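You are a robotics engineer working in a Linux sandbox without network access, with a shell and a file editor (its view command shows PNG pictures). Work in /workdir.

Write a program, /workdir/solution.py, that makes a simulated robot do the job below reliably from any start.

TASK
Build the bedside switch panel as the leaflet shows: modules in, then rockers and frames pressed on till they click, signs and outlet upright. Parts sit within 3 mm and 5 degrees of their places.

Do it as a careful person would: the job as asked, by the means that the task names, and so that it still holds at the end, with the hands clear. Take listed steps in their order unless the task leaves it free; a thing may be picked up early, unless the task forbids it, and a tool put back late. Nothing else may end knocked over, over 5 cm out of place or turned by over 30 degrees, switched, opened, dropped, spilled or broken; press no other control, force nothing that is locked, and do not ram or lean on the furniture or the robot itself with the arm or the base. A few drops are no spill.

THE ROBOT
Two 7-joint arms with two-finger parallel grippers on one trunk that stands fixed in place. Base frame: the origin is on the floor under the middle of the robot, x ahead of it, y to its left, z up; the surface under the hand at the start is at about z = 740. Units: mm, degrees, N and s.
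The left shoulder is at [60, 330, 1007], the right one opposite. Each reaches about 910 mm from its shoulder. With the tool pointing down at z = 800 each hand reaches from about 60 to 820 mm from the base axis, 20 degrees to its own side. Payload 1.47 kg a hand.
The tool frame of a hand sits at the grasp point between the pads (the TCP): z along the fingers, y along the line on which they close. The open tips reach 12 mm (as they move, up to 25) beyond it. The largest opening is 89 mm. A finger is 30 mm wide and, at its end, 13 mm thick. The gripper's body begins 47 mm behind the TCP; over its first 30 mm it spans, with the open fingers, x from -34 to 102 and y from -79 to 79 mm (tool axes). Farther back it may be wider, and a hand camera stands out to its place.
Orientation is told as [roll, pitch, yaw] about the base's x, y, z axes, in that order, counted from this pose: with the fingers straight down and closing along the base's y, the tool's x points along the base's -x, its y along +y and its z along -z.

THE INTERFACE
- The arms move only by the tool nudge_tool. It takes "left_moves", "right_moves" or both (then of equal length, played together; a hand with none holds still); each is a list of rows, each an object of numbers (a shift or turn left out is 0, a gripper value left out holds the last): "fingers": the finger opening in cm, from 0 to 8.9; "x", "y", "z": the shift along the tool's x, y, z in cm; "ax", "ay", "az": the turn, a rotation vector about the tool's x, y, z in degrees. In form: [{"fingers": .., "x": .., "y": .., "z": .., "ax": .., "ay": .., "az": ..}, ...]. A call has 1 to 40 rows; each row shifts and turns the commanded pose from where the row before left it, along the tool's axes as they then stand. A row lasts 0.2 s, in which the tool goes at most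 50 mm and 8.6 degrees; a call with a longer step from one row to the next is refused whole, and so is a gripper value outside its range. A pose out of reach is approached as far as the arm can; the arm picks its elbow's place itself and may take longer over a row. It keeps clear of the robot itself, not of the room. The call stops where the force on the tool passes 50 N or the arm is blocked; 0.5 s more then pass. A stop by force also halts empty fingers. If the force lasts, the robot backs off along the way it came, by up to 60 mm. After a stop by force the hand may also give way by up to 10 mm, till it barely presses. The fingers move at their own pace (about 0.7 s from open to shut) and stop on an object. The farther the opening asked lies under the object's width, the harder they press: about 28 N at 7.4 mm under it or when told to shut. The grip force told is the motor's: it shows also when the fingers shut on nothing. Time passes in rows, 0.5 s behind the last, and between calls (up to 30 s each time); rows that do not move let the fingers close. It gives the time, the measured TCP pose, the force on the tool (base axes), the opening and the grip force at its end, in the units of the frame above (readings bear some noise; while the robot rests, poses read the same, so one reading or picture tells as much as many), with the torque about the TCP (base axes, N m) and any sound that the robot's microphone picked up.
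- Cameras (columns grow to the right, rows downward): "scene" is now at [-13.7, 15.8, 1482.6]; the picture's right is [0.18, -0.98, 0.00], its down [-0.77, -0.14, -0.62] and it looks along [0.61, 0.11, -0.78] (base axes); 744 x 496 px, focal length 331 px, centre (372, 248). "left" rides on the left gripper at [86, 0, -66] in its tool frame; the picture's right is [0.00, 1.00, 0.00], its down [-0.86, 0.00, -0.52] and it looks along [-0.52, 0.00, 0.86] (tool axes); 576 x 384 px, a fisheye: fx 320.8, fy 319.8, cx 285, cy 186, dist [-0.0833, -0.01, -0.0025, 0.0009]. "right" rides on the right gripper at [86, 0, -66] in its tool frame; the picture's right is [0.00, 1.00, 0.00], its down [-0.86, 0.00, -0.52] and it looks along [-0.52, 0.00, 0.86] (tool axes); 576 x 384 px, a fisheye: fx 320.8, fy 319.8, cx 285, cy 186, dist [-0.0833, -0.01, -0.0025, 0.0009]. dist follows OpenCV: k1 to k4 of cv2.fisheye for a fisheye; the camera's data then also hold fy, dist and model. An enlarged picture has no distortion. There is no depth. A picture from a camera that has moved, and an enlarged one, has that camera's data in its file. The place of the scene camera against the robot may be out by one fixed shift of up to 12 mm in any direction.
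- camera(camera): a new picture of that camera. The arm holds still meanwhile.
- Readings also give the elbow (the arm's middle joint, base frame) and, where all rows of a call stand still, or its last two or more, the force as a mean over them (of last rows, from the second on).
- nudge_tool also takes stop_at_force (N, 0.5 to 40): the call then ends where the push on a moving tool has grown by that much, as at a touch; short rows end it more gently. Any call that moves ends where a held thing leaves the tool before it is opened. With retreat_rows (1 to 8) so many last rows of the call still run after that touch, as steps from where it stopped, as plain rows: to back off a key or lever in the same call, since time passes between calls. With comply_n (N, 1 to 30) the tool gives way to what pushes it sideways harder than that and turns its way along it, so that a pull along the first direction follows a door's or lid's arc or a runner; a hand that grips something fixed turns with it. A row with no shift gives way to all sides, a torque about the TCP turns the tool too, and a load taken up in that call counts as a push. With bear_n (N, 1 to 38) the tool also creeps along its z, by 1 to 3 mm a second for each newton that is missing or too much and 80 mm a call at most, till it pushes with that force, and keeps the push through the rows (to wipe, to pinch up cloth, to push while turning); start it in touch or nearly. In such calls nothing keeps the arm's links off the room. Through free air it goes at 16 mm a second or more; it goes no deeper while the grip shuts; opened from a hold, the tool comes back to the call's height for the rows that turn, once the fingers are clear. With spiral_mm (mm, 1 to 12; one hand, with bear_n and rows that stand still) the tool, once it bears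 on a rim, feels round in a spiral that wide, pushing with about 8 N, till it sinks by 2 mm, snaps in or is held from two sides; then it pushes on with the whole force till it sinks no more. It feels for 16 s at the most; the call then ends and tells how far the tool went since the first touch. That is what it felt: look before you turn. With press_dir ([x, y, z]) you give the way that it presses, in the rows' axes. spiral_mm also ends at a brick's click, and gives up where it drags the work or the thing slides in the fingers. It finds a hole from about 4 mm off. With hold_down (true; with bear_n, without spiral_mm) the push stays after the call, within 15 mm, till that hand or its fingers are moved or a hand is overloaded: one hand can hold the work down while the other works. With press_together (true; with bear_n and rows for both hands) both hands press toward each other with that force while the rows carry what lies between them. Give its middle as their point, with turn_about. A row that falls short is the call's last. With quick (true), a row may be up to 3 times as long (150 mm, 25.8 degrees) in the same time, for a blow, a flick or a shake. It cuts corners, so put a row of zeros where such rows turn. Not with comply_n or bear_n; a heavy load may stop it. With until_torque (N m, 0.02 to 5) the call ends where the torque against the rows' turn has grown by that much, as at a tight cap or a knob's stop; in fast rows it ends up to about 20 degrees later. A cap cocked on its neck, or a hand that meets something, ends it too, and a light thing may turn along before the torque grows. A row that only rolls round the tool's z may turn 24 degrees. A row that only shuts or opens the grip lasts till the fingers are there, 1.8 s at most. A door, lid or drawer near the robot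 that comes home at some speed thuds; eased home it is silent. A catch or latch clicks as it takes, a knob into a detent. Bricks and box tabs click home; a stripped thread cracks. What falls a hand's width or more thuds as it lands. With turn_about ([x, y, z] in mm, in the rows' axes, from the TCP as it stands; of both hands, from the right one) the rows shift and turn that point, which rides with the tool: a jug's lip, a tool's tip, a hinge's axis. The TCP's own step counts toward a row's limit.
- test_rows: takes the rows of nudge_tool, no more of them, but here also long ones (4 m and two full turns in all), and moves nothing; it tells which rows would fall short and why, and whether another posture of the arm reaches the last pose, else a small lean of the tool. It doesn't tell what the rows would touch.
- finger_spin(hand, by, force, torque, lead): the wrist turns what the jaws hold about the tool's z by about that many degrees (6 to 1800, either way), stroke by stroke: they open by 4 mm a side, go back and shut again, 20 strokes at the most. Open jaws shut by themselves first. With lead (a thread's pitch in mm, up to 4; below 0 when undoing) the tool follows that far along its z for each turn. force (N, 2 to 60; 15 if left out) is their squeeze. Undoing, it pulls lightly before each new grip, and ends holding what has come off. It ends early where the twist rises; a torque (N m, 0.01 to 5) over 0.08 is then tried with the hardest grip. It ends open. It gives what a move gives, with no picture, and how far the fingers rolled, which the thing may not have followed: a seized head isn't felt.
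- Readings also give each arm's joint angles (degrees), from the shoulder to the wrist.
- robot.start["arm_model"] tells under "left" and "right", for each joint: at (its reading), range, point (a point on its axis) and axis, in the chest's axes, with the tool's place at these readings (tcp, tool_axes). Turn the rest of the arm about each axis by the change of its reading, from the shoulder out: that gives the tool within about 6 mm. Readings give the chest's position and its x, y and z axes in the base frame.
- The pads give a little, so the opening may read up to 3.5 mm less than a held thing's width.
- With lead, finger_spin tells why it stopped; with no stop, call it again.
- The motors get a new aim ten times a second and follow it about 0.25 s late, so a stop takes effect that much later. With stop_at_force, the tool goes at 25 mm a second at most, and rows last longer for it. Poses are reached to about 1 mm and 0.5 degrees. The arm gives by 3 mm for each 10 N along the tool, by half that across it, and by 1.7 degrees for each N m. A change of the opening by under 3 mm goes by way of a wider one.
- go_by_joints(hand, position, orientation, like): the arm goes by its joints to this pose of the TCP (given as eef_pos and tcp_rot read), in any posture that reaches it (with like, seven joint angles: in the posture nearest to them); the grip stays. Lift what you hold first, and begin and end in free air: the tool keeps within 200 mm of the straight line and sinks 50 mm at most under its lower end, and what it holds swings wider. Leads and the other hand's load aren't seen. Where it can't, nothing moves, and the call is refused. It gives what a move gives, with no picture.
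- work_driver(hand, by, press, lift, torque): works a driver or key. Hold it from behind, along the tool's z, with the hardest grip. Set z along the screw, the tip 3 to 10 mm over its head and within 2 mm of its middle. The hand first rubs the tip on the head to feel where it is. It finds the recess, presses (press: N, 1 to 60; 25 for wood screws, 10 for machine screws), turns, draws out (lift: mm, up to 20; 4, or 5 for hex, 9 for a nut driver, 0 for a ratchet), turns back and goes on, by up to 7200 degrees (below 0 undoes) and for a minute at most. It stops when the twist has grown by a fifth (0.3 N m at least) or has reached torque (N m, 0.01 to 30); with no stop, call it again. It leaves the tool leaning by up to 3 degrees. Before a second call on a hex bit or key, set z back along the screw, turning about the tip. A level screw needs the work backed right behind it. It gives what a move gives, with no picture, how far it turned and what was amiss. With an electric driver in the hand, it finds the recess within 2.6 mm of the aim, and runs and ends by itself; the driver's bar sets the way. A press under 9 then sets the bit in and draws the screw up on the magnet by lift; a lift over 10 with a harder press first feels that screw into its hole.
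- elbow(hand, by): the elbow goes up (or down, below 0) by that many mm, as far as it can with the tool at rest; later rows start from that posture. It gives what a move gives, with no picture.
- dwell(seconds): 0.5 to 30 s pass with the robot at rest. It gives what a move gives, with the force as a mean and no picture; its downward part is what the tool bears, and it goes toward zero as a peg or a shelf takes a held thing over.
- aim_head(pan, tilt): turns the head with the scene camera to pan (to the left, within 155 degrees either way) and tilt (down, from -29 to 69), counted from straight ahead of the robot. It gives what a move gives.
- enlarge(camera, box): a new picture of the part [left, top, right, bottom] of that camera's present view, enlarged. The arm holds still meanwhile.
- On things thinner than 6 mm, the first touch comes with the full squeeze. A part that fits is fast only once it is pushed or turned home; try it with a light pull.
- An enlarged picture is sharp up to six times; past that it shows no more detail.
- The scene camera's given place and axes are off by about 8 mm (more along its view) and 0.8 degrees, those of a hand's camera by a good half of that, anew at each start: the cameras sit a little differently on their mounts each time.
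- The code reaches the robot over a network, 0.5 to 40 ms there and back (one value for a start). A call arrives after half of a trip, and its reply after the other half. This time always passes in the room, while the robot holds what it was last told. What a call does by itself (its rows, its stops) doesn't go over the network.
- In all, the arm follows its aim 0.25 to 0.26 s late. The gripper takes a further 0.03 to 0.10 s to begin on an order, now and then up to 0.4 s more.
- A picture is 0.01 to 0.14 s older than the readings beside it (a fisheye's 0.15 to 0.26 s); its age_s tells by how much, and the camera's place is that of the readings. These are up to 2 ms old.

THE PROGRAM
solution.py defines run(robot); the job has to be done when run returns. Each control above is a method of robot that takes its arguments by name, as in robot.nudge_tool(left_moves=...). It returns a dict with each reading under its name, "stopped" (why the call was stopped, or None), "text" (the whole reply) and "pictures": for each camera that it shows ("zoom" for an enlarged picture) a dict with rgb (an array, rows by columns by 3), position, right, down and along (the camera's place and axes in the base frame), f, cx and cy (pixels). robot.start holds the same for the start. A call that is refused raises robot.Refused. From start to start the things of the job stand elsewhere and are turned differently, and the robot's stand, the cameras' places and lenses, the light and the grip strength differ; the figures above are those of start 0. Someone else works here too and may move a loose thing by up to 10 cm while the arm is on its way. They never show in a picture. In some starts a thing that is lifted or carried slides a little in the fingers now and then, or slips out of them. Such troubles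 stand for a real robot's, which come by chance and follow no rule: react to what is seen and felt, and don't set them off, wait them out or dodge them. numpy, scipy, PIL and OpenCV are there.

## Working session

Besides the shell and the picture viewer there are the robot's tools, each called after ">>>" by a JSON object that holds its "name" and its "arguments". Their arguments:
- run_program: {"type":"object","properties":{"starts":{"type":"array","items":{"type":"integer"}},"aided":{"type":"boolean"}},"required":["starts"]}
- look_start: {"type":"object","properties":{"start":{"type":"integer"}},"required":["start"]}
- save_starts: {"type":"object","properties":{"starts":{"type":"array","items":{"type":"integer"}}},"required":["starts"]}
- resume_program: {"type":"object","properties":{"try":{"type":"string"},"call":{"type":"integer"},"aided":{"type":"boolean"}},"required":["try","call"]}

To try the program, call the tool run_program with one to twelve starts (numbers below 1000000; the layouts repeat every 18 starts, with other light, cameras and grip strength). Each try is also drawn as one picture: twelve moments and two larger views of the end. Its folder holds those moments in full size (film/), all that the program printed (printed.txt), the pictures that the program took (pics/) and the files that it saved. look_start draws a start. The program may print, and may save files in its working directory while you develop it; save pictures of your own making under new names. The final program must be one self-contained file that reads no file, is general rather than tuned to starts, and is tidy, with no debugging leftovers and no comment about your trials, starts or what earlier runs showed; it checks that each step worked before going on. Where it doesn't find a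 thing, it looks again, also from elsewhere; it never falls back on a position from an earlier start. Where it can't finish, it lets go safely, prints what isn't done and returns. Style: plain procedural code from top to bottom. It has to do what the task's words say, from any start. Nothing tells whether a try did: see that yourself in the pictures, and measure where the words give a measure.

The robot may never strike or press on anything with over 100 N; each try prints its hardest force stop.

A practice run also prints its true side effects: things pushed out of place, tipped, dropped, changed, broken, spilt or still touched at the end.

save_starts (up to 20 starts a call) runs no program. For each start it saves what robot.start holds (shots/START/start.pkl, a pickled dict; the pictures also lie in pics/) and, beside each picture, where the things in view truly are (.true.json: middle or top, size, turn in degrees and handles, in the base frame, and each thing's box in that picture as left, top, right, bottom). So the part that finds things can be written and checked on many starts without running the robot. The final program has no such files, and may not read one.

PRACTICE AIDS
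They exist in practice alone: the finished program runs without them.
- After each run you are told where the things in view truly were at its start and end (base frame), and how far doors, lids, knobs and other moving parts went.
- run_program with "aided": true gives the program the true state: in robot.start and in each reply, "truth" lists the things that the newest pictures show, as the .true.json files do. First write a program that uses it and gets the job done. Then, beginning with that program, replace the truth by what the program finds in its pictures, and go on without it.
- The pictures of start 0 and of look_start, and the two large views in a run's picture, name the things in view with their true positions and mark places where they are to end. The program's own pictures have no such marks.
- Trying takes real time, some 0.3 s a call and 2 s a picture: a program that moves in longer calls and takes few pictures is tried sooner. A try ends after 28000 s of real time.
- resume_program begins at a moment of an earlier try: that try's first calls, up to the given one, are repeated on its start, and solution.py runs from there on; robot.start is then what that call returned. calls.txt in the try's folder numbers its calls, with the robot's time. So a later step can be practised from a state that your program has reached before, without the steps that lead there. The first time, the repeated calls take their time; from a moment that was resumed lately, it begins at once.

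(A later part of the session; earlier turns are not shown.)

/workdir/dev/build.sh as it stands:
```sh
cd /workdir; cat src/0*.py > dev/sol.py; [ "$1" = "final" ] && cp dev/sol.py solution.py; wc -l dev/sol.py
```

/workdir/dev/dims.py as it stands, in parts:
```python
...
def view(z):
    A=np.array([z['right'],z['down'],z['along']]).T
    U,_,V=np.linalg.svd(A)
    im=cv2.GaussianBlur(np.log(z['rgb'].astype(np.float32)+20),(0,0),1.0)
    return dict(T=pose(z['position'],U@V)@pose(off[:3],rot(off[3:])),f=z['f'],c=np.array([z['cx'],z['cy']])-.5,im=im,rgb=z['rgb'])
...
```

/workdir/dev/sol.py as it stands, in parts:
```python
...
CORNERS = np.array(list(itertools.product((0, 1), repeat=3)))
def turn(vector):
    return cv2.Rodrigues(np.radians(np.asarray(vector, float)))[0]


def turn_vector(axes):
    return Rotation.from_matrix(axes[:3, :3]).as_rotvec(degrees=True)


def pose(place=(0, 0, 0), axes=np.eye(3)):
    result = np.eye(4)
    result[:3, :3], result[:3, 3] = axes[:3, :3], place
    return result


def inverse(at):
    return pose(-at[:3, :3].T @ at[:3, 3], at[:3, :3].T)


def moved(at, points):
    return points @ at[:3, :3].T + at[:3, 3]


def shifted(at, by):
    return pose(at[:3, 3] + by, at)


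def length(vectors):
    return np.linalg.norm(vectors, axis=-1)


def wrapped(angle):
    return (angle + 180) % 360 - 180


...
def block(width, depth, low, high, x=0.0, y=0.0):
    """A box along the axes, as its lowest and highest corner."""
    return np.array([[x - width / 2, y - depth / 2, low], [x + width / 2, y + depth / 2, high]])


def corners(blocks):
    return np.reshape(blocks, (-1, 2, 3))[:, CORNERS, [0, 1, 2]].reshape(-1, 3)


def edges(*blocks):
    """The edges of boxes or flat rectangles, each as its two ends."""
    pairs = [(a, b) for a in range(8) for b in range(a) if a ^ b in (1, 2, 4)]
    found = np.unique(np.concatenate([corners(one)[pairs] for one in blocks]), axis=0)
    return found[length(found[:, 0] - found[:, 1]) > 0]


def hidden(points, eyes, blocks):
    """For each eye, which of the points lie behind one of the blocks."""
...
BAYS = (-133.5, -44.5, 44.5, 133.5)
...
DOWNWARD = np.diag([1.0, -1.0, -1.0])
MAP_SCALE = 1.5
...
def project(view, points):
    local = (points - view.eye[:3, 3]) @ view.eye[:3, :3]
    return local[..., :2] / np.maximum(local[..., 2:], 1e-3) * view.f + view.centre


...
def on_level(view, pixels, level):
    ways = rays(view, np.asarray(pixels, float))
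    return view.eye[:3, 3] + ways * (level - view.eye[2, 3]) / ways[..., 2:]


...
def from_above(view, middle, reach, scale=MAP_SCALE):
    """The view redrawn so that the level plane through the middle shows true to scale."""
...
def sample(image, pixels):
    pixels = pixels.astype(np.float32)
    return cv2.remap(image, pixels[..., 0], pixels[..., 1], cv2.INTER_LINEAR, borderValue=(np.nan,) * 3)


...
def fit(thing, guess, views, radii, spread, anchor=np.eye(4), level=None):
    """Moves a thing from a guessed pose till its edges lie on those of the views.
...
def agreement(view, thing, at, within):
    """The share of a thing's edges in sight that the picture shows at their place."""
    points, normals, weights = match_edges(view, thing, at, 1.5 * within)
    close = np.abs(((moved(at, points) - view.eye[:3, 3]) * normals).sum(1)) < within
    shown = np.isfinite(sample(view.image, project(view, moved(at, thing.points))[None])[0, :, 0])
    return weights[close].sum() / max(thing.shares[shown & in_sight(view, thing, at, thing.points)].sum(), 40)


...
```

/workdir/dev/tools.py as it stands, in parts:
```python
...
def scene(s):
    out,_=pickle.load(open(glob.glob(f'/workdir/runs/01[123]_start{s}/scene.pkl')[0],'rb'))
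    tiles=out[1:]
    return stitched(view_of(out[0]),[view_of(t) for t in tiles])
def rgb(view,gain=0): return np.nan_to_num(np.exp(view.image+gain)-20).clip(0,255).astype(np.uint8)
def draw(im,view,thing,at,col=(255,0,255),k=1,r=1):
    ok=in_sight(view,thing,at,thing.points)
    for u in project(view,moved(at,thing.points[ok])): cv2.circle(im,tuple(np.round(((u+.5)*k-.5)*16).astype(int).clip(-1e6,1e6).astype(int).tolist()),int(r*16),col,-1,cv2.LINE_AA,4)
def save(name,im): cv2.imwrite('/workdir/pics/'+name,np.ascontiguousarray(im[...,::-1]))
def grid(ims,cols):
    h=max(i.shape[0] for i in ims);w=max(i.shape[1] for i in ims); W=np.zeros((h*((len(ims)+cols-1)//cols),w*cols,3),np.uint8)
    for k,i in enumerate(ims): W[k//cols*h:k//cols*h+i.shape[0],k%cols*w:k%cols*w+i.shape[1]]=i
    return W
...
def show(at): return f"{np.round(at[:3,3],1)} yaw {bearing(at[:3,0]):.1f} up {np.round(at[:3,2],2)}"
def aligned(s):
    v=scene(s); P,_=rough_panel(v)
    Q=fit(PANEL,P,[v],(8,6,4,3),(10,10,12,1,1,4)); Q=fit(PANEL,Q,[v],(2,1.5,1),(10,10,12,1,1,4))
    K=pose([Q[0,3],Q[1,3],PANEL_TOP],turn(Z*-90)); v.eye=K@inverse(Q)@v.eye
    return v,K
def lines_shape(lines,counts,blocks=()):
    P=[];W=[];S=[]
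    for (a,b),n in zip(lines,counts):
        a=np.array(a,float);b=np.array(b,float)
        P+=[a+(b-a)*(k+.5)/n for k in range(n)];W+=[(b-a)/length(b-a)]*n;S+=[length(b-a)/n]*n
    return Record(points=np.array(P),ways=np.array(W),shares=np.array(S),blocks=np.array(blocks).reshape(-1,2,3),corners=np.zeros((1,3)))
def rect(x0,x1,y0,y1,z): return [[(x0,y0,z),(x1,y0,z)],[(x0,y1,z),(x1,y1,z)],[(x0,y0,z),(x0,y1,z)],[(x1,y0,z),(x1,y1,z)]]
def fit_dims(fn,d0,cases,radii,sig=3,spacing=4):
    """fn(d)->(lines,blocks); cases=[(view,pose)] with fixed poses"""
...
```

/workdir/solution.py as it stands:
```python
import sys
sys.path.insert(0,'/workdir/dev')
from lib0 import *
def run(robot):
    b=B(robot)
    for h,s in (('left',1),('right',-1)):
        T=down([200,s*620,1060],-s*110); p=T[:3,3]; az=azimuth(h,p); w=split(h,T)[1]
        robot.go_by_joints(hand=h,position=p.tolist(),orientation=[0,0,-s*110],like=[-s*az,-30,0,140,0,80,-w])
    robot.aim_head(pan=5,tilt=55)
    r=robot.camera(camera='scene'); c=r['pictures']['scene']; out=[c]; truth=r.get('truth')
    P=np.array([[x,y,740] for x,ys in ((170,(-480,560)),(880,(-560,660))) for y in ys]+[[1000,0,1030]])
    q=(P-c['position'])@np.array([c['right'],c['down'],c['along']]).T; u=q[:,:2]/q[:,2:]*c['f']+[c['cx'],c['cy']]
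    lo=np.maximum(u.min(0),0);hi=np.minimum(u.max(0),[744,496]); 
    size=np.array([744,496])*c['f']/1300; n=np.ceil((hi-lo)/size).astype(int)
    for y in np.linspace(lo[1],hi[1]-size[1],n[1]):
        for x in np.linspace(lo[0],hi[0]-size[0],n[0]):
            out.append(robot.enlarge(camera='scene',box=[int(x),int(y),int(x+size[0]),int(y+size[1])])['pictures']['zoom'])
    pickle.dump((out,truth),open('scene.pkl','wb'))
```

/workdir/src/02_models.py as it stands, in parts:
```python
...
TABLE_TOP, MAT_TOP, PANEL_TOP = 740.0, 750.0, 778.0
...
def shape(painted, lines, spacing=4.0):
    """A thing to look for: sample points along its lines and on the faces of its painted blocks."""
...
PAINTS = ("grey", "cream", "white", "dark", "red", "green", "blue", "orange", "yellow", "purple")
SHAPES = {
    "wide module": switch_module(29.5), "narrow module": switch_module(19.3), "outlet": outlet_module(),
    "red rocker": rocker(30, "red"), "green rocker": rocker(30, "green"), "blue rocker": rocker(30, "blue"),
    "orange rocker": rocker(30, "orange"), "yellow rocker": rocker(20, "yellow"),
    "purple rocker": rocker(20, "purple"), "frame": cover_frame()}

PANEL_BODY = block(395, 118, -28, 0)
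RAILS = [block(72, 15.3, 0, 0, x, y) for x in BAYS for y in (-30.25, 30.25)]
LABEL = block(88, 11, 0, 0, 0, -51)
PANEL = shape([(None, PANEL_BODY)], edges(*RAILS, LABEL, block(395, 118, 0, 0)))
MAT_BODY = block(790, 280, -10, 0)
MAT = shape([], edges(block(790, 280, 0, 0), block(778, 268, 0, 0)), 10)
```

View /workdir/pics/m.png

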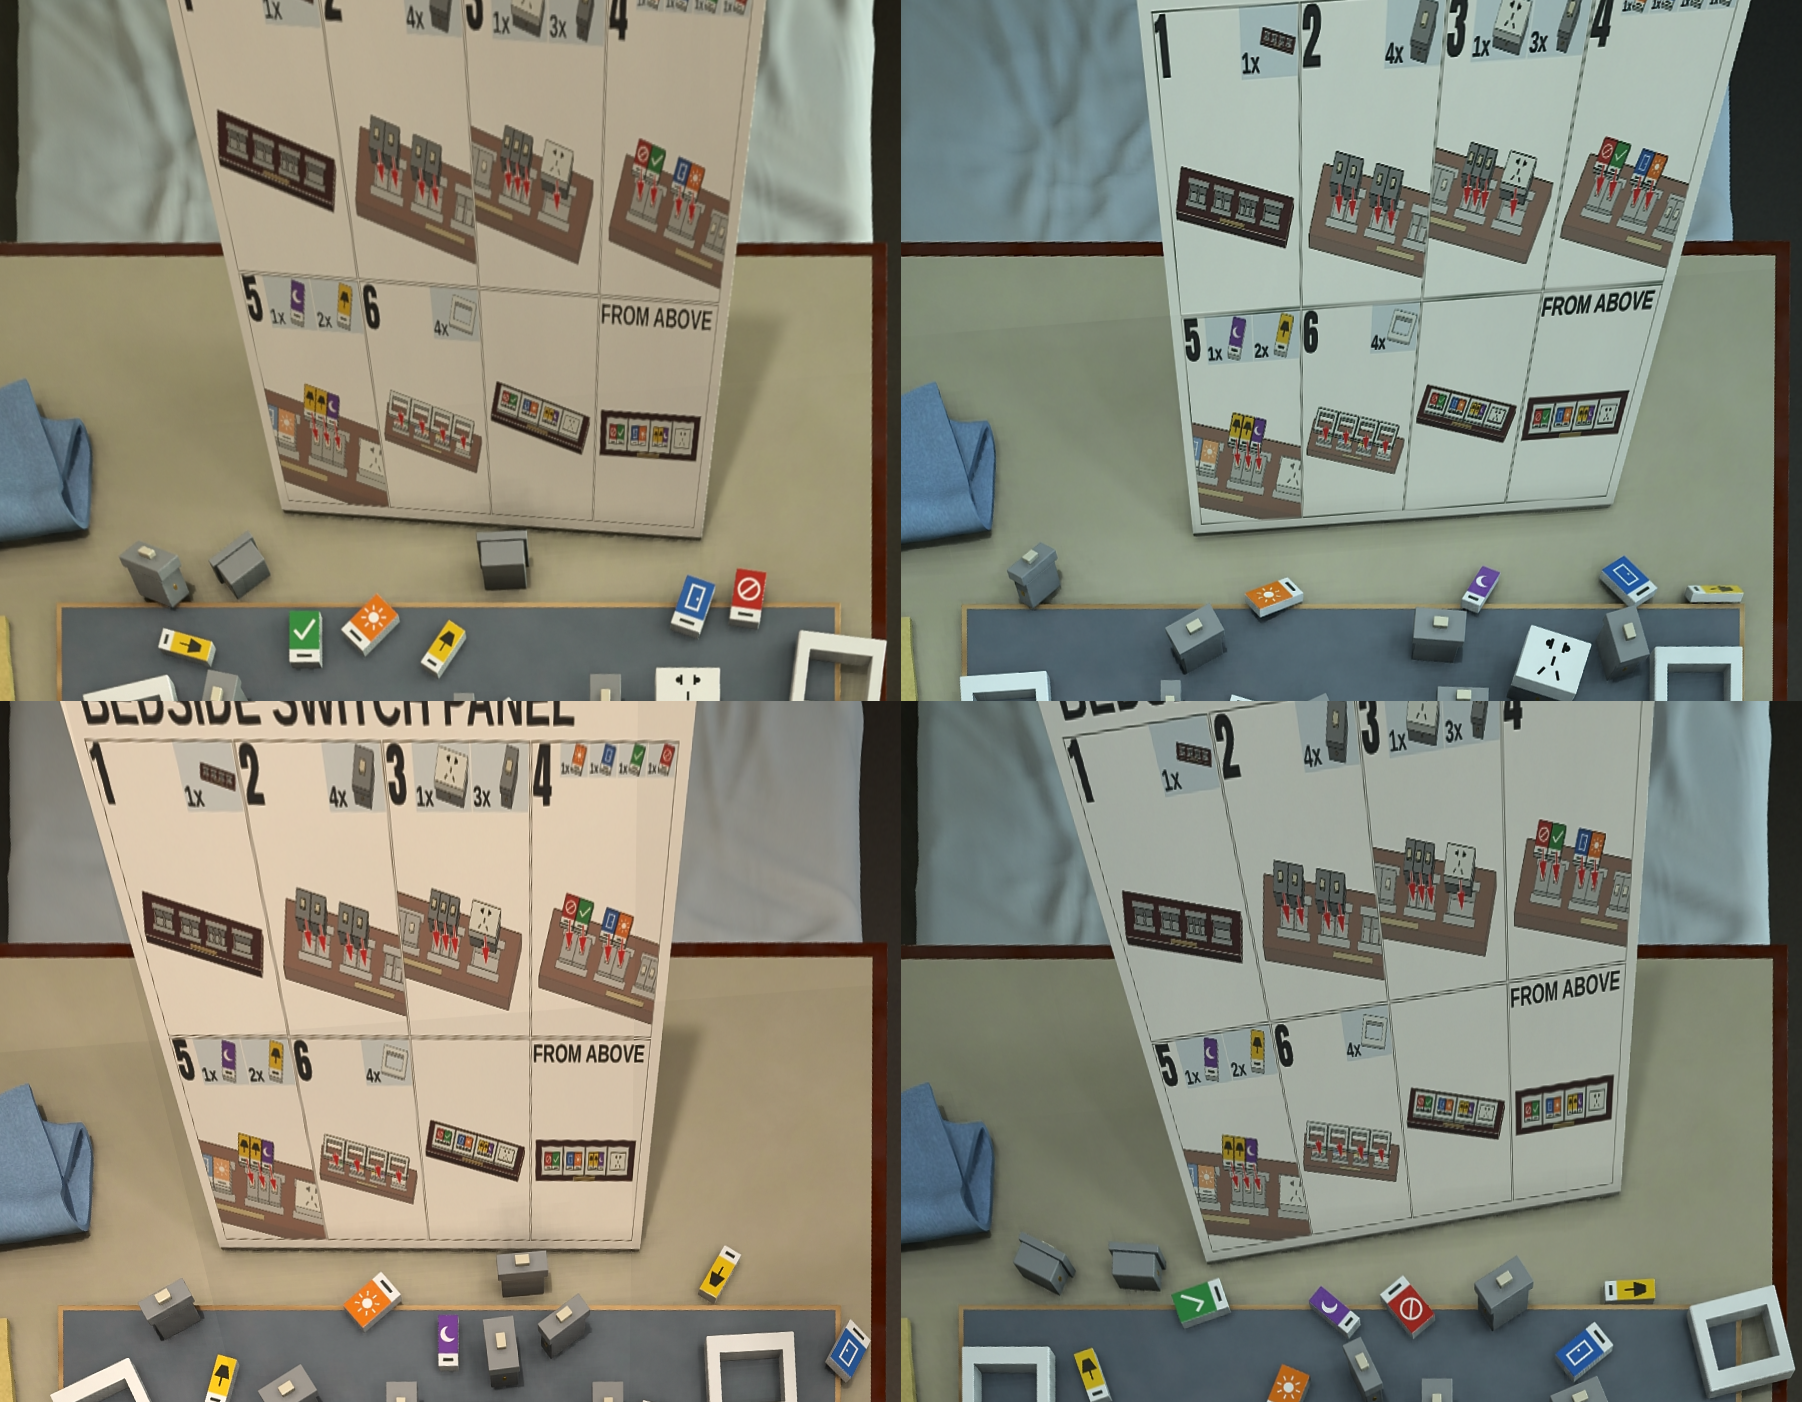

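```bash
cd /workdir; cat > dev/t3.py <<'E'
from tools import *
def leaf(d):
    x,y,yaw,lean,w,h,z0=d; T=pose([x,y,z0],turn(Z*yaw)@turn(X*lean))
    return [moved(T,np.array(l,float)) for l in rect(-w/2,w/2,0,h,0)],[]
ims=[]
for s,g in ((8,(-20,303,0)),(0,(40,326,-3.6)),(4,(50,330,4.2)),(9,(62,325,10))):
    v,K=aligned(s)
    m,e=fit_dims(lambda d:(rect(*d,-28),[]),[-380,380,-70,230],[(v,K)],(6,4,2,1.5,1))
    m2,e=fit_dims(lambda d:(rect(*d,-28),[]),[-385,385,-75,235],[(v,K)],(2,1.5,1))
    best=None
    for lean in (60,65,70,75):
        d,e=fit_dims(leaf,[*g,lean,420,297,-36],[(v,K)],(15,10,8,6,4,2,1.5),sig=np.array([9,9,3,9,9,20,1]),spacing=8)
        sh=lines_shape(leaf(d)[0],[40]*4); ag=agreement(v,sh,K,1.2)
        if best is None or ag>best[0]: best=ag,d,sh
    print(s,m,m2,best[:2])
    im=rgb(v); draw(im,v,best[2],K,r=3); ims.append(cv2.resize(im[:800,500:1500],None,fx=.45,fy=.45,interpolation=cv2.INTER_AREA))
save('m.png',grid(ims,4))
E
cd dev; python3 t3.py
```

```text
8 [-380.41  380.25  -69.46  233.3 ] [-385.58  385.37  -75.67  233.31] (np.float64(1.0), array([-20.46, 301.39,  -0.19,  60.45, 419.13, 299.52, -36.  ]))
0 [-381.18  380.75  -69.76  233.53] [-385.94  385.33  -73.73  233.53] (np.float64(0.41222363848111787), array([ 135.74, -452.19,   -3.76,   64.83,    4.79,    3.45,  688.22]))
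4 [-379.87  380.86  -69.46  233.46] [-384.68  385.28  -75.69  233.46] (np.float64(1.0), array([ 51.18, 329.63,   4.08,  60.39, 419.77, 299.65, -35.96]))
9 [-380.63  380.63  -69.62  233.08] [-385.69  385.48  -73.3   233.07] (np.float64(1.0), array([ 62.22, 322.75,   9.71,  60.26, 419.37, 299.47, -36.01]))
```

View /workdir/pics/m.png

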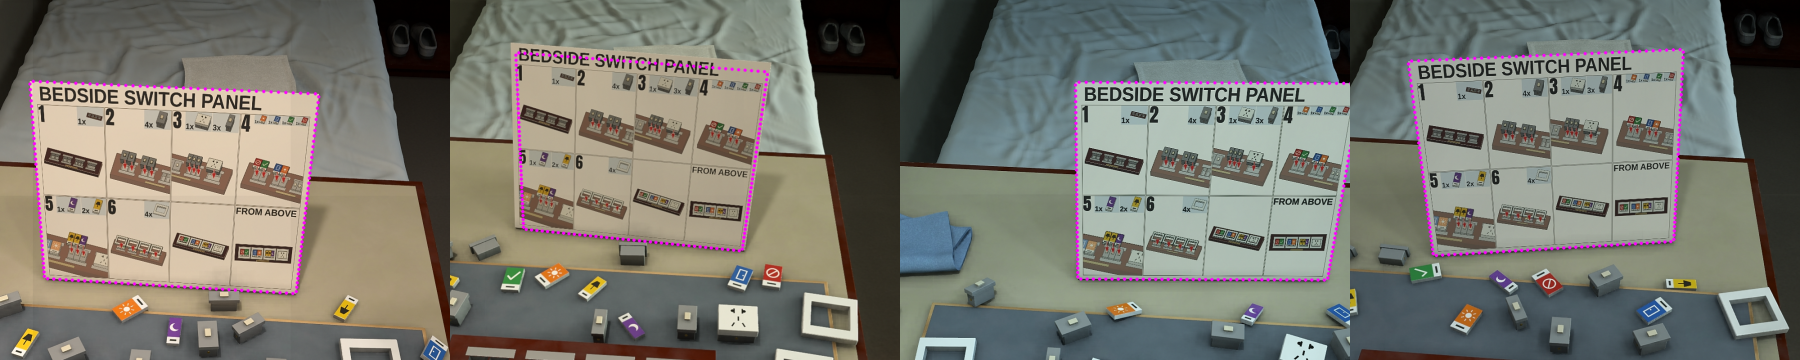

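```bash
cd /workdir; cat > dev/t4.py <<'E'
from tools import *
ims=[]
def at(v,K,pts): return np.nanmedian(sample(v.image,project(v,moved(K,np.array(pts,float)))[None])[0],0)
def lin(a): return np.log(np.maximum(np.exp(a)-20,1)+5)
for s in list(range(18))+[18,23,30]:
    v,K=aligned(s); pickle.dump((v.eye,K),open(f'/tmp/al{s}.pkl','wb'))
    w=lin(at(v,K,[(x+dx,y,0) for x in BAYS for y in (-30,30) for dx in (-20,0,20)]))
    f=lambda c:(lambda d:np.array([d[0]-d[1],d[2]-d[1],d[1]]))(lin(c)-w)
    print(s,np.round(np.exp(w)-5),'mat',f(at(v,K,[(x,y,-28) for x in range(-350,350,20) for y in range(80,220,20)])),'table',f(at(v,K,[(x,y,-38) for x in range(-350,400,20) for y in range(260,300,10)])),'panel',f(at(v,K,[(x,50,0) for x in range(-180,180,20)])),'border',f(at(v,K,[(x,-72,-28) for x in range(-180,180,20)])))
    if s in (0,4,8,11,12,14):
        a=from_above(v,K[:3,3]+[90,0,-18],(230,470),1); d=lin(a.image)-w
        im=np.nan_to_num((d-d.mean(2,keepdims=True))*500+128+60*(d.mean(2,keepdims=True)+.3)).clip(0,255).astype(np.uint8); ims.append(np.rot90(im))
save('m.png',grid(ims,2))
E
cd dev; python3 t4.py
```

```text
0 [163. 157. 144.] mat [-0.09  0.07 -0.46] table [ 0.03 -0.15 -0.05] panel [ 0.68 -0.31 -1.32] border [ 0.22 -0.45 -1.34]
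1 [150. 153. 145.] mat [-0.08  0.07 -0.41] table [ 0.04 -0.13 -0.  ] panel [ 0.74 -0.33 -1.32] border [ 0.24 -0.43 -1.13]
2 [176. 173. 166.] mat [-0.09  0.07 -0.57] table [ 0.03 -0.14 -0.14] panel [ 0.66 -0.27 -1.41] border [ 0.2  -0.46 -1.37]
3 [145. 143. 136.] mat [-0.08  0.07 -0.45] table [ 0.03 -0.16  0.02] panel [ 0.74 -0.33 -1.33] border [ 0.23 -0.45 -1.23]
4 [150. 168. 170.] mat [-0.1   0.07 -0.56] table [ 0.04 -0.15 -0.07] panel [ 0.67 -0.28 -1.41] border [ 0.16 -0.38 -1.29]
5 [189. 195. 188.] mat [-0.09  0.06 -0.57] table [ 0.05 -0.14 -0.15] panel [ 0.68 -0.27 -1.42] border [ 0.16 -0.4  -1.31]
6 [195. 191. 184.] mat [-0.09  0.07 -0.56] table [ 0.05 -0.14 -0.18] panel [ 0.65 -0.28 -1.4 ] border [ 0.16 -0.29 -1.12]
7 [148. 147. 136.] mat [-0.1   0.09 -0.42] table [ 0.02 -0.14  0.04] panel [ 0.69 -0.31 -1.3 ] border [ 0.23 -0.43 -1.28]
8 [187. 176. 165.] mat [-0.07  0.05 -0.54] table [ 0.05 -0.15 -0.11] panel [ 0.69 -0.29 -1.41] border [ 0.2  -0.43 -1.27]
9 [128. 139. 138.] mat [-0.08  0.08 -0.46] table [ 0.04 -0.16 -0.02] panel [ 0.72 -0.3  -1.35] border [ 0.22 -0.44 -1.16]
10 [170. 171. 164.] mat [-0.08  0.08 -0.54] table [ 0.03 -0.13 -0.07] panel [ 0.71 -0.29 -1.39] border [ 0.21 -0.41 -1.36]
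11 [117. 125. 122.] mat [-0.09  0.11 -0.45] table [ 0.03 -0.11  0.05] panel [ 0.7  -0.27 -1.29] border [ 0.27 -0.45 -1.1 ]
12 [202. 204. 186.] mat [-0.09  0.08 -0.33] table [ 0.04 -0.13  0.06] panel [ 0.72 -0.33 -1.24] border [ 0.24 -0.45 -0.97]
13 [151. 150. 144.] mat [-0.08  0.07 -0.47] table [ 0.05 -0.14 -0.05] panel [ 0.73 -0.3  -1.36] border [ 0.23 -0.44 -1.25]
14 [151. 155. 161.] mat [-0.09  0.08 -0.53] table [ 0.03 -0.15 -0.11] panel [ 0.67 -0.25 -1.36] border [ 0.18 -0.31 -1.11]
15 [158. 158. 150.] mat [-0.08  0.07 -0.45] table [ 0.01 -0.09 -0.06] panel [ 0.71 -0.31 -1.29] border [ 0.22 -0.46 -1.3 ]
16 [162. 158. 148.] mat [-0.09  0.08 -0.49] table [ 0.02 -0.15 -0.04] panel [ 0.7  -0.32 -1.37] border [ 0.22 -0.46 -1.32]
17 [168. 174. 169.] mat [-0.09  0.07 -0.39] table [ 0.04 -0.14  0.  ] panel [ 0.71 -0.3  -1.3 ] border [ 0.23 -0.42 -1.14]
18 [156. 156. 153.] mat [-0.09  0.07 -0.45] table [ 0.05 -0.14 -0.06] panel [ 0.73 -0.31 -1.35] border [ 0.23 -0.42 -1.35]
23 [169. 173. 176.] mat [-0.09  0.08 -0.6 ] table [ 0.04 -0.15 -0.15] panel [ 0.67 -0.25 -1.42] border [ 0.13 -0.28 -1.13]
30 [158. 155. 145.] mat [-0.08  0.07 -0.38] table [ 0.05 -0.15  0.03] panel [ 0.72 -0.35 -1.28] border [ 0.23 -0.46 -1.01]
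```

View /workdir/pics/m.png

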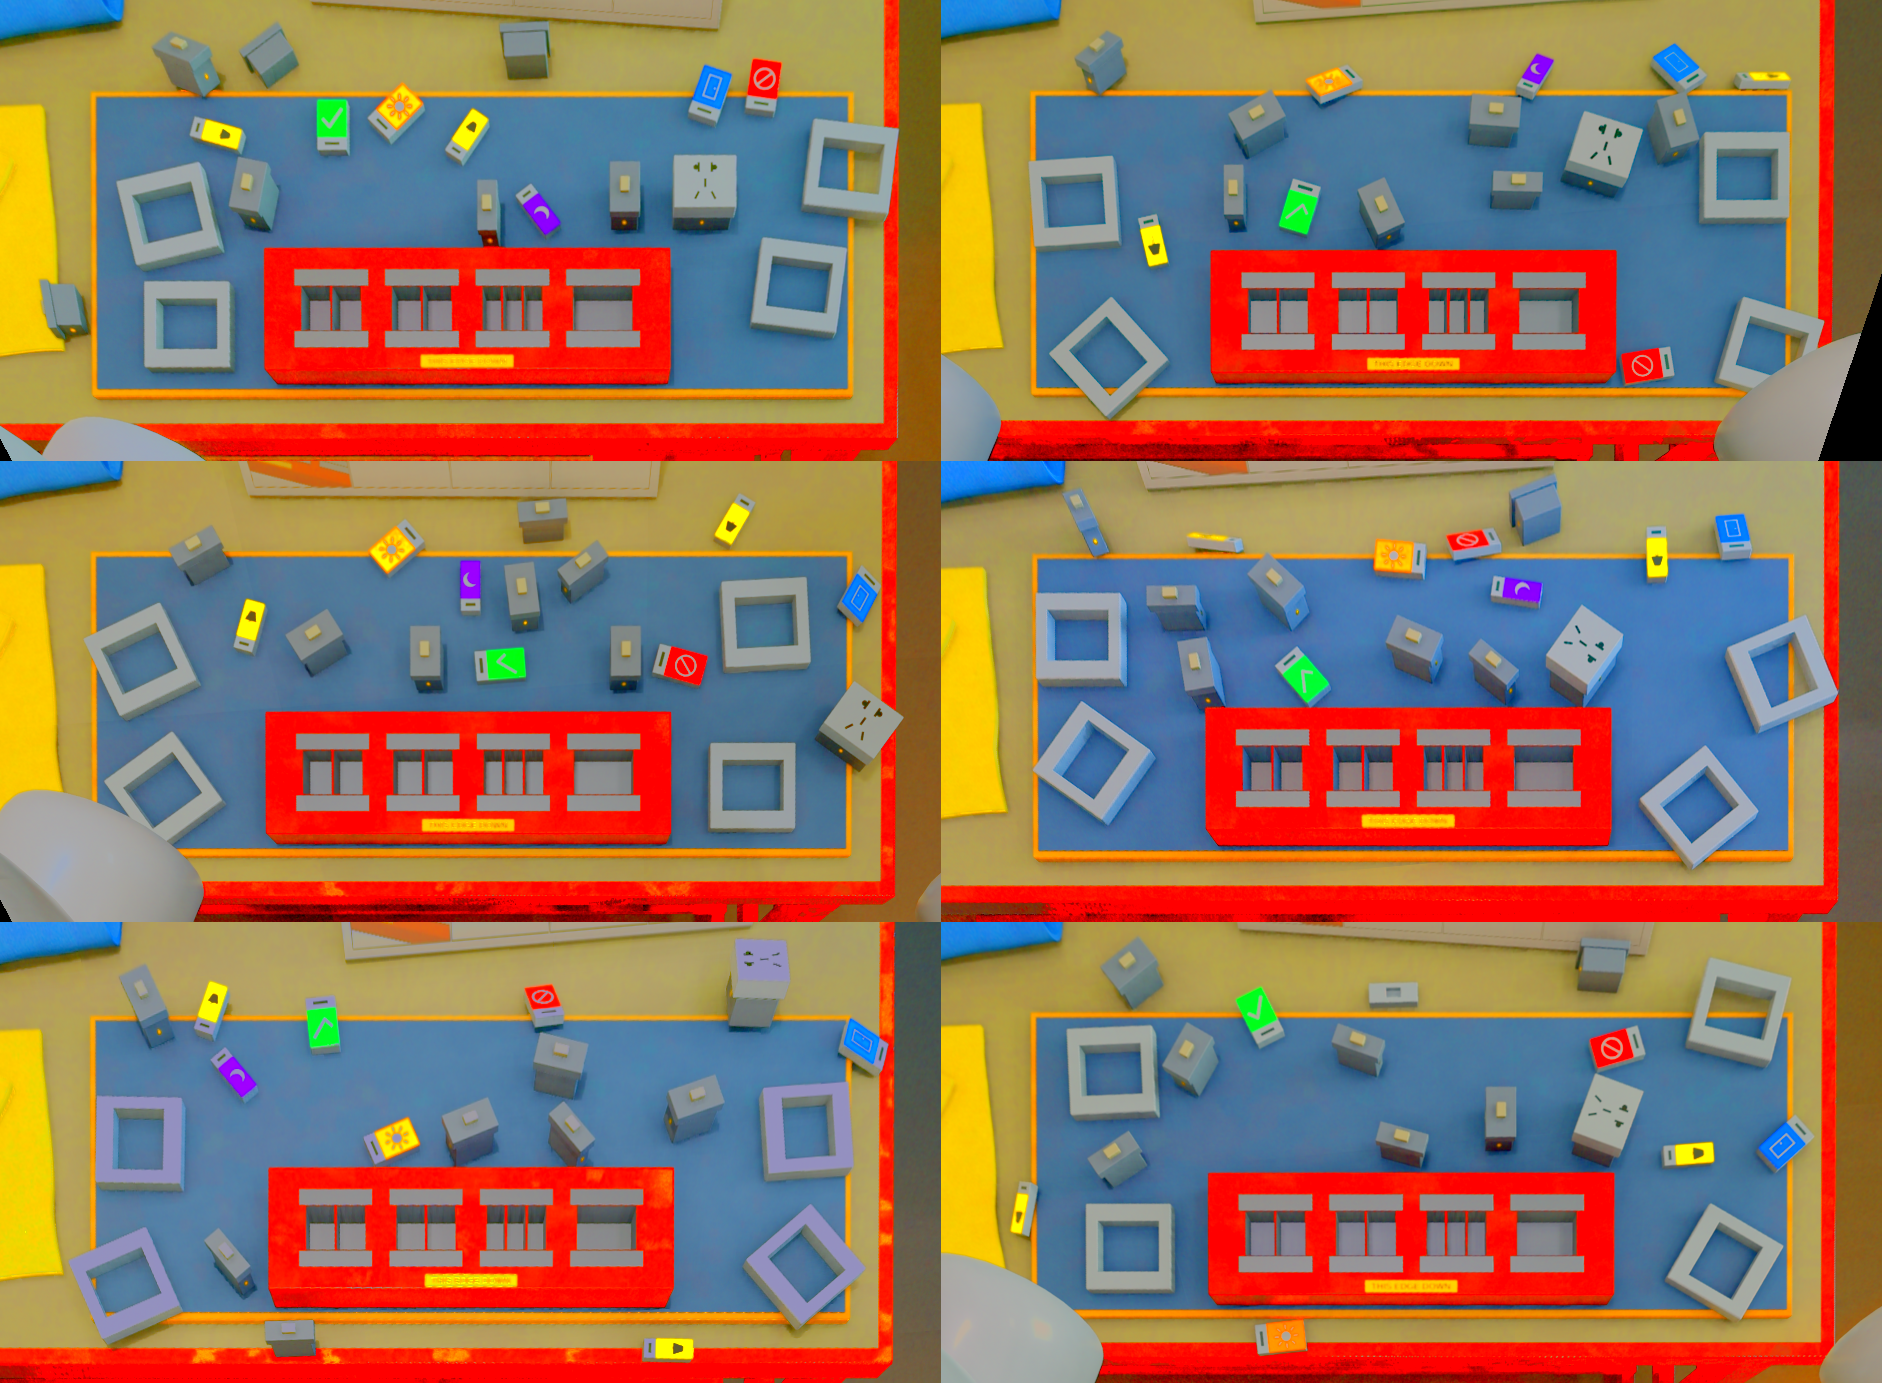

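```bash
cd /workdir; python3 - <<'E'
import re
s=open('src/02_models.py').read()
i=s.index('PANEL_BODY =')
s=s[:i]+'''PANEL_BODY = block(395, 118, -28, 0)
RAILS = [block(72, 15.3, 0, 0, x, y) for x in BAYS for y in (-30.25, 30.25)]
LABEL = block(89.3, 11, 0, 0, 0, -51.3)
PANEL = shape([(None, PANEL_BODY)], edges(*RAILS, LABEL, block(395, 118, 0, 0)))
MAT_BODY = block(771, 308, -10, 0)
MAT = shape([], edges(block(771, 308, 0, 0), block(761, 298, 0, 0)), 10)
LEAFLET_BODY, LEAFLET_LEAN = block(420, 300, -6, 0, 0, 150), 60
LEAFLET = shape([], edges(block(420, 300, 0, 0, 0, 150)), 8)
LEAFLET_FOOT = shape([], [[[-210, 0, 0], [210, 0, 0]]] + [[[x, 0, 0], [x, 120, 0]] for x in (-210, 210)] * np.ones((1, 1, 1)))
'''.replace("[[[-210, 0, 0], [210, 0, 0]]] + [[[x, 0, 0], [x, 120, 0]] for x in (-210, 210)] * np.ones((1, 1, 1))","np.array([[[-210, 0, 0], [210, 0, 0]]] + [[[x, 0, 0], [x, 120, 0]] for x in (-210, 210)])")
open('src/02_models.py','w').write(s)
E
cat > src/04_find.py <<'E'


# ---------------------------------------------------------------- finding things in pictures

EDGE_WAYS = 8
HUES = {"red": 3, "orange": 27, "yellow": 51, "green": 135, "blue": 212, "purple": 272}


def ramp(values, zero, one):
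    return np.clip((values - zero) / (one - zero), 0, 1)


def paint_maps(view):
    """For each paint, how much each pixel looks like it, from 0 to 1."""
    image = np.nan_to_num(view.image - view.white.astype(np.float32))
    red, green, blue = np.moveaxis(cv2.GaussianBlur(image, (0, 0), 0.8), 2, 0)
    warmth, tint = red - blue, green - (red + blue) / 2
    hue = np.degrees(np.arctan2(math.sqrt(3) * (green - blue), 2 * red - green - blue))
    vivid = ramp(np.hypot(0.87 * warmth, tint), 0.2, 0.35)
    above_ground = green - cv2.blur(green, (31, 31))
    plain = ramp(np.abs(tint), 0.11, 0.05)
    maps = {"grey": plain * ramp(np.abs(warmth + 0.01), 0.14, 0.05),
            "white": plain * ramp(np.abs(warmth), 0.17, 0.08) * ramp(above_ground, -0.5, 0),
            "cream": ramp(above_ground, 0.05, 0.2) * (1 - vivid), "dark": ramp(above_ground, -0.1, -0.4)}
    for paint, own in HUES.items():
        maps[paint] = vivid * ramp(np.abs(wrapped(hue - own)), *((17, 9) if own < 60 else (35, 22)))
    return maps


def evidence(view):
    """Layers that tell for each pixel how much it speaks for an edge of each way, and for each paint."""
    image = cv2.GaussianBlur(view.image, (0, 0), 0.6)
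    known = cv2.erode(np.isfinite(image[..., 0]).astype(np.uint8), np.ones((3, 3)))
    for place, blocks in view.screens:
        known[silhouette(view, place, blocks)] = 0
    dx, dy = (np.nan_to_num(cv2.Sobel(image, -1, k, 1 - k)) / 8 for k in (1, 0))
    crests = cv2.Canny(*(np.int16(d * 4000) for d in (dx, dy)), 20, 40, L2gradient=True) > 0
    xx, yy, xy = (dx * dx).sum(2), (dy * dy).sum(2), (dx * dy).sum(2)
    way = np.arctan2(2 * xy, xx - yy) / (2 * np.pi) * EDGE_WAYS + EDGE_WAYS / 2
    strength = crests * ramp(np.sqrt(xx + yy), 0.008, 0.05)
    lines = [strength * ramp(np.abs((way - k + EDGE_WAYS / 2) % EDGE_WAYS - EDGE_WAYS / 2), 1.4, 0.7)
             for k in range(EDGE_WAYS)]
    clutter = np.minimum(cv2.GaussianBlur(strength, (0, 0), 1.0) * 2.5, 1)
    maps = paint_maps(view)
    paints = [2 * maps[paint] - 1 - clutter * (paint in ("grey", "white")) for paint in PAINTS]
    sharp, soft = ([np.minimum(cv2.GaussianBlur(line, (0, 0), blur) * 2.6 * blur, 1) - 0.4 for line in lines]
                   for blur in (1.1, 2.2))
    sharp, soft = (np.array(layers + paints, np.float32) * known for layers in (sharp, soft))
    return Record(view=view, sharp=sharp, soft=np.ascontiguousarray(soft[:, ::2, ::2]), known=known)


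def silhouette(view, at, blocks):
    mask = np.zeros(view.image.shape[:2], np.uint8)
    for one in blocks:
        outline = np.clip(project(view, moved(at, corners(one))), -1e4, 1e4)
        cv2.fillConvexPoly(mask, cv2.convexHull(np.round(outline * 8).astype(np.int32)), 1, shift=3)
    return mask > 0


def probes(view, thing, poses):
    """For each pose: the pixel, the evidence layer and the weight of each of a thing's sample points."""
    axes, places = poses[:, :3, :3], poses[:, None, :3, 3]
    eyes = (view.eye[:3, 3] - places) @ axes
    points = np.concatenate([thing.points, thing.spots])
    pixels = project(view, points @ axes.transpose(0, 2, 1) + places)
    along = project(view, (thing.points + thing.ways) @ axes.transpose(0, 2, 1) + places) - pixels[:, :len(thing.points)]
    ways = np.round(np.arctan2(along[..., 1], along[..., 0]) / np.pi * EDGE_WAYS).astype(int) % EDGE_WAYS
    layers = np.hstack([ways, np.tile(thing.paints + EDGE_WAYS, (len(poses), 1))])
    sights = eyes / length(eyes)[..., None]
    weights = np.hstack([thing.shares * np.sqrt(1 - (sights[:, 0] @ thing.ways.T) ** 2),
                         0.06 * np.abs(sights[:, 0] @ thing.facings.T)])
    return pixels, layers, weights * ~hidden(points, eyes[:, 0], thing.blocks)


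def worth(maps, thing, at):
    """How much the picture speaks for a thing at a pose, and which share that is of the most it could."""
    (pixels,), (layers,), (weights,) = probes(maps.view, thing, at[None])
    columns, rows = np.clip(np.round(pixels).astype(int), 0, np.array(maps.known.shape[::-1]) - 1).T
    total = weights @ maps.sharp[layers, rows, columns]
    most = weights * np.where(layers < EDGE_WAYS, 0.6, 1)
    return total, total / max(most @ maps.known[rows, columns], 0.4 * most.sum())


def sweep(maps, thing, poses, reach):
    """Slides each pose about within reach and gives them at their best places, the best first."""
    steps = round(reach * MAP_SCALE / 2)
    windows = sliding_window_view(maps.soft, (2 * steps + 1,) * 2, (1, 2))
    results = []
    for at, pixels, layers, weights in zip(poses, *probes(maps.view, thing, np.array(poses))):
        columns, rows = np.round(pixels / 2).astype(int).T - steps
        use = (weights > 0) & (rows >= 0) & (columns >= 0) & (rows < windows.shape[1]) & (columns < windows.shape[2])
        totals = np.tensordot(weights[use].astype(np.float32), windows[layers[use], rows[use], columns[use]], 1)
        row, column = np.unravel_index(totals.argmax(), totals.shape)
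        results.append((totals.max(), shifted(at, np.array([column - steps, steps - row, 0]) * 2 / MAP_SCALE)))
    return sorted(results, key=lambda result: -result[0])


def rough_panel(view):
    """Where the panel is in a view: a red plate but for its bays and its label."""
    scale = 0.25
    above = from_above(view, np.array([520, 60, PANEL_TOP]), (520, 720), 4 * scale)
    redness = ramp(np.nan_to_num(above.image[..., 0] - above.image[..., 1]), 0.25, 0.5)
    redness = cv2.resize(redness, None, fx=0.25, fy=0.25, interpolation=cv2.INTER_AREA)
    layers = [(PANEL_BODY, 1), (LABEL, -3)] + [(block(60, 76, 0, 0, x), -1.2) for x in BAYS]
    best = []
    for yaw in range(0, 360, 4):
        pattern = np.zeros((111, 111), np.float32)
        for one, value in layers:
            outline = (corners(one) @ turn(Z * yaw).T @ DOWNWARD)[:, :2] * scale + 55
            cv2.fillConvexPoly(pattern, cv2.convexHull(np.round(outline * 8).astype(np.int32)), value, shift=3)
        _, score, _, spot = cv2.minMaxLoc(cv2.matchTemplate(redness, pattern, cv2.TM_CCORR))
        best.append((score, yaw, spot))
    score, yaw, spot = max(best)
    return pose(on_level(above, (np.array(spot) + 55.375) * 4, PANEL_TOP), turn(Z * yaw)), score


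def find_leaflet(view, mat):
    """The leaflet leans back behind the mat. Gives its pose and how well its outline agrees."""
    guess = mat @ pose((0, 240, -8))
    maps = evidence(from_above(view, guess[:3, 3], (330, 400)))
    poses = [guess @ pose(axes=turn(Z * yaw) @ turn(X * LEAFLET_LEAN)) for yaw in range(-20, 21)]
    found = []
    for _, at in sweep(maps, LEAFLET_FOOT, poses, 100)[:5]:
        for _ in range(2):
            at = fit(LEAFLET, at, [view], (12, 8, 5, 3, 2), (12, 12, 1, 0.5, 0.2, 2), pose(axes=turn(X * -LEAFLET_LEAN)))
        found.append((agreement(view, LEAFLET, at, 2.5), at))
    return max(found, key=lambda one: one[0])[::-1]


def inside(at, body, points, margin=0.0):
    """Which points lie over a level block that is grown by a margin."""
    local = moved(inverse(at), points)[..., :2]
    return ((local > body[0, :2] - margin) & (local < body[1, :2] + margin)).all(-1)


def ground(job, points, margin=0.0):
    return np.select([inside(job.panel, PANEL_BODY, points, margin), inside(job.mat, MAT_BODY, points, margin)],
                     [PANEL_TOP, MAT_TOP], TABLE_TOP)


def lowest(thing, at):
    return moved(at, thing.corners)[:, 2].min()


def lean(at):
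    """How far a thing is from lying square on one of its sides."""
    return math.degrees(math.acos(min(np.abs(at[2, :3]).max(), 1)))


def attitudes(thing, fallen):
    """The ways in which a part may rest: upright, leaning, on a side and, after a fall, any way up."""
    leans = [Y * angle for angle in (-38, -19, 19, 38)] + [X * angle for angle in (-17, 17)]
    tips = {"module": [Z * 0, Y * 87, Y * 72] + leans[1:3] + leans[4:], "outlet": [Z * 0] + leans[1:3] + leans[4:],
            "rocker": [Z * 0, Y * 180, Y * 90, Y * -90] + leans,
            "frame": [Z * 0, X * 10, X * -10, Y * 10, Y * -10]}[thing.family]
    if fallen and thing.family != "frame":
        tips += [Y * 90, Y * -90, X * 90, X * -90, Y * 165, Y * -165, Y * 50, Y * -50, X * 45, X * -45]
    return [turn(Z * yaw) @ turn(tip) for tip in tips
            for yaw in range(0, 180 if thing.family == "frame" or thing.family == "module" and length(tip) < 20 else 360,
                             6 if thing.family == "frame" else 10)]


def strangeness(job, thing, at, level):
    """A toll on poses in which a part would float, lean on nothing or reach into what it rests on."""
    points = moved(at, np.concatenate([thing.points, thing.corners]))
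    middle = moved(at, thing.middle)
    sunk = max((ground(job, points, -3) - points[:, 2]).max() - 2.5, 0)
    floats = ground(job, middle, 4) < level
    free = np.ptp(ground(job, points, 6)) == 0 and level > TABLE_TOP
    return 6 * sunk + 60 * floats + ramp(lean(at), 4, 8) * (40 if free else 6)


def locate(job, kinds, view, spot, reach, guesses=(), fallen=False):
    """The part of one of these kinds that best explains the view about a spot."""
    sharp = view.f / length(spot - view.eye[:3, 3]) > 2.5
    maps = evidence(from_above(view, spot, reach + 95))
    radii = (3, 2, 1.2, 0.8) if sharp else (3, 2, 1.5)
    best = Record(worth=-math.inf, quality=0)
    for kind in kinds:
        thing = SHAPES[kind]
        poses = [pose(spot - axes @ thing.middle, axes) for axes in attitudes(thing, fallen)]
        starts = list(guesses)
        for _, at in sweep(maps, thing, poses, reach):
            if len(starts) < 6 and all(length(turn_vector(at.T @ other)) > 22 for other in starts):
                starts.append(at)
        for start in starts:
            middle, eye = moved(start, thing.middle), view.eye[:3, 3]
            for level in np.unique(ground(job, middle + 35 * (2 * CORNERS - 1))):
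                at = shifted(start, (middle - eye) * (level - lowest(thing, start)) / (middle[2] - eye[2]))
                tip = 10 if sharp or lean(at) > 5 or level == TABLE_TOP else 2
                at = fit(thing, at, [view], radii, (8, 8, 8, tip, tip, 10), pose(thing.middle, at[:3, :3].T),
                         (level, 2.0 if sharp else 0.3))
                total, quality = worth(maps, thing, at)
                total -= strangeness(job, thing, at, level)
                if total > best.worth:
                    best = Record(kind=kind, at=at, worth=total, quality=quality)
    return best
E
sh dev/build.sh; cat >> dev/tools.py <<'E'
def prepared(s):
    v=scene(s); v.eye,K=pickle.load(open(f'/tmp/al{s}.pkl','rb'))
    pts=np.array([(x+dx,y,0.) for x in BAYS for y in (-30,30) for dx in (-20,0,20)])
    v.white=np.nanmedian(sample(v.image,project(v,moved(K,pts))[None])[0],0)
    return v,Record(panel=K,mat=K@pose((0,79.3,-28)))
E
cat > dev/t5.py <<'E'
from tools import *
for s in list(range(18))+[18,23,30]:
    v,job=prepared(s); t=time.time(); L,a=find_leaflet(v,job.mat); print(s,show(inverse(job.panel)@L),round(a,2),round(time.time()-t,1))
E
cd dev; python3 t5.py
```

```text
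535 dev/sol.py
0 [ 41.8 324.3 -35.8] yaw -3.8 up [-0.06 -0.87  0.5 ] 0.99 2.8
1 [-16.1 336.7 -36.9] yaw -1.2 up [-0.02 -0.87  0.5 ] 1.0 2.6
2 [  4.  323.4 -37.1] yaw 0.7 up [ 0.01 -0.87  0.49] 1.0 2.1
3 [ -8.3 344.6 -37.2] yaw 1.8 up [ 0.03 -0.87  0.5 ] 1.0 2.4
4 [ 51.2 330.4 -36.8] yaw 3.9 up [ 0.06 -0.87  0.49] 1.0 2.2
5 [-41.1 334.1 -36.7] yaw -0.4 up [-0.01 -0.87  0.49] 1.0 2.3
6 [ 16.4 305.9 -37. ] yaw 0.8 up [ 0.01 -0.87  0.5 ] 1.0 1.8
7 [ 34.4 326.8 -36.8] yaw 8.7 up [ 0.13 -0.86  0.5 ] 1.0 2.1
8 [-20.7 302.5 -37.2] yaw -0.3 up [-0.   -0.87  0.49] 1.0 2.2
9 [ 62.1 324.  -37.3] yaw 9.7 up [ 0.15 -0.86  0.5 ] 1.0 2.5
10 [-66.9 334.5 -37.7] yaw 7.4 up [ 0.11 -0.86  0.5 ] 1.0 2.0
11 [-66.4 325.6 -37.1] yaw 3.1 up [ 0.05 -0.87  0.5 ] 1.0 2.6
12 [ 81.2 324.1 -37.9] yaw 4.8 up [ 0.07 -0.87  0.49] 1.0 2.4
13 [-69.4 317.2 -38. ] yaw 0.1 up [ 0.   -0.87  0.5 ] 1.0 2.7
14 [ 31.3 317.3 -36.2] yaw -3.6 up [-0.05 -0.87  0.49] 0.95 2.5
15 [  7.2 305.1 -36.5] yaw 0.6 up [ 0.01 -0.87  0.49] 0.95 2.7
16 [-13.  339.7 -37.2] yaw 0.9 up [ 0.01 -0.87  0.49] 1.0 2.5
17 [-18.5 335.  -37.4] yaw -2.9 up [-0.04 -0.87  0.5 ] 1.0 2.4
18 [ 41.7 325.5 -37.5] yaw -3.9 up [-0.06 -0.86  0.5 ] 1.0 2.3
23 [-40.5 333.2 -36.8] yaw -0.3 up [-0.01 -0.87  0.5 ] 1.0 2.3
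30 [ 81.3 322.9 -37.2] yaw 5.1 up [ 0.08 -0.86  0.5 ] 1.0 2.1
```

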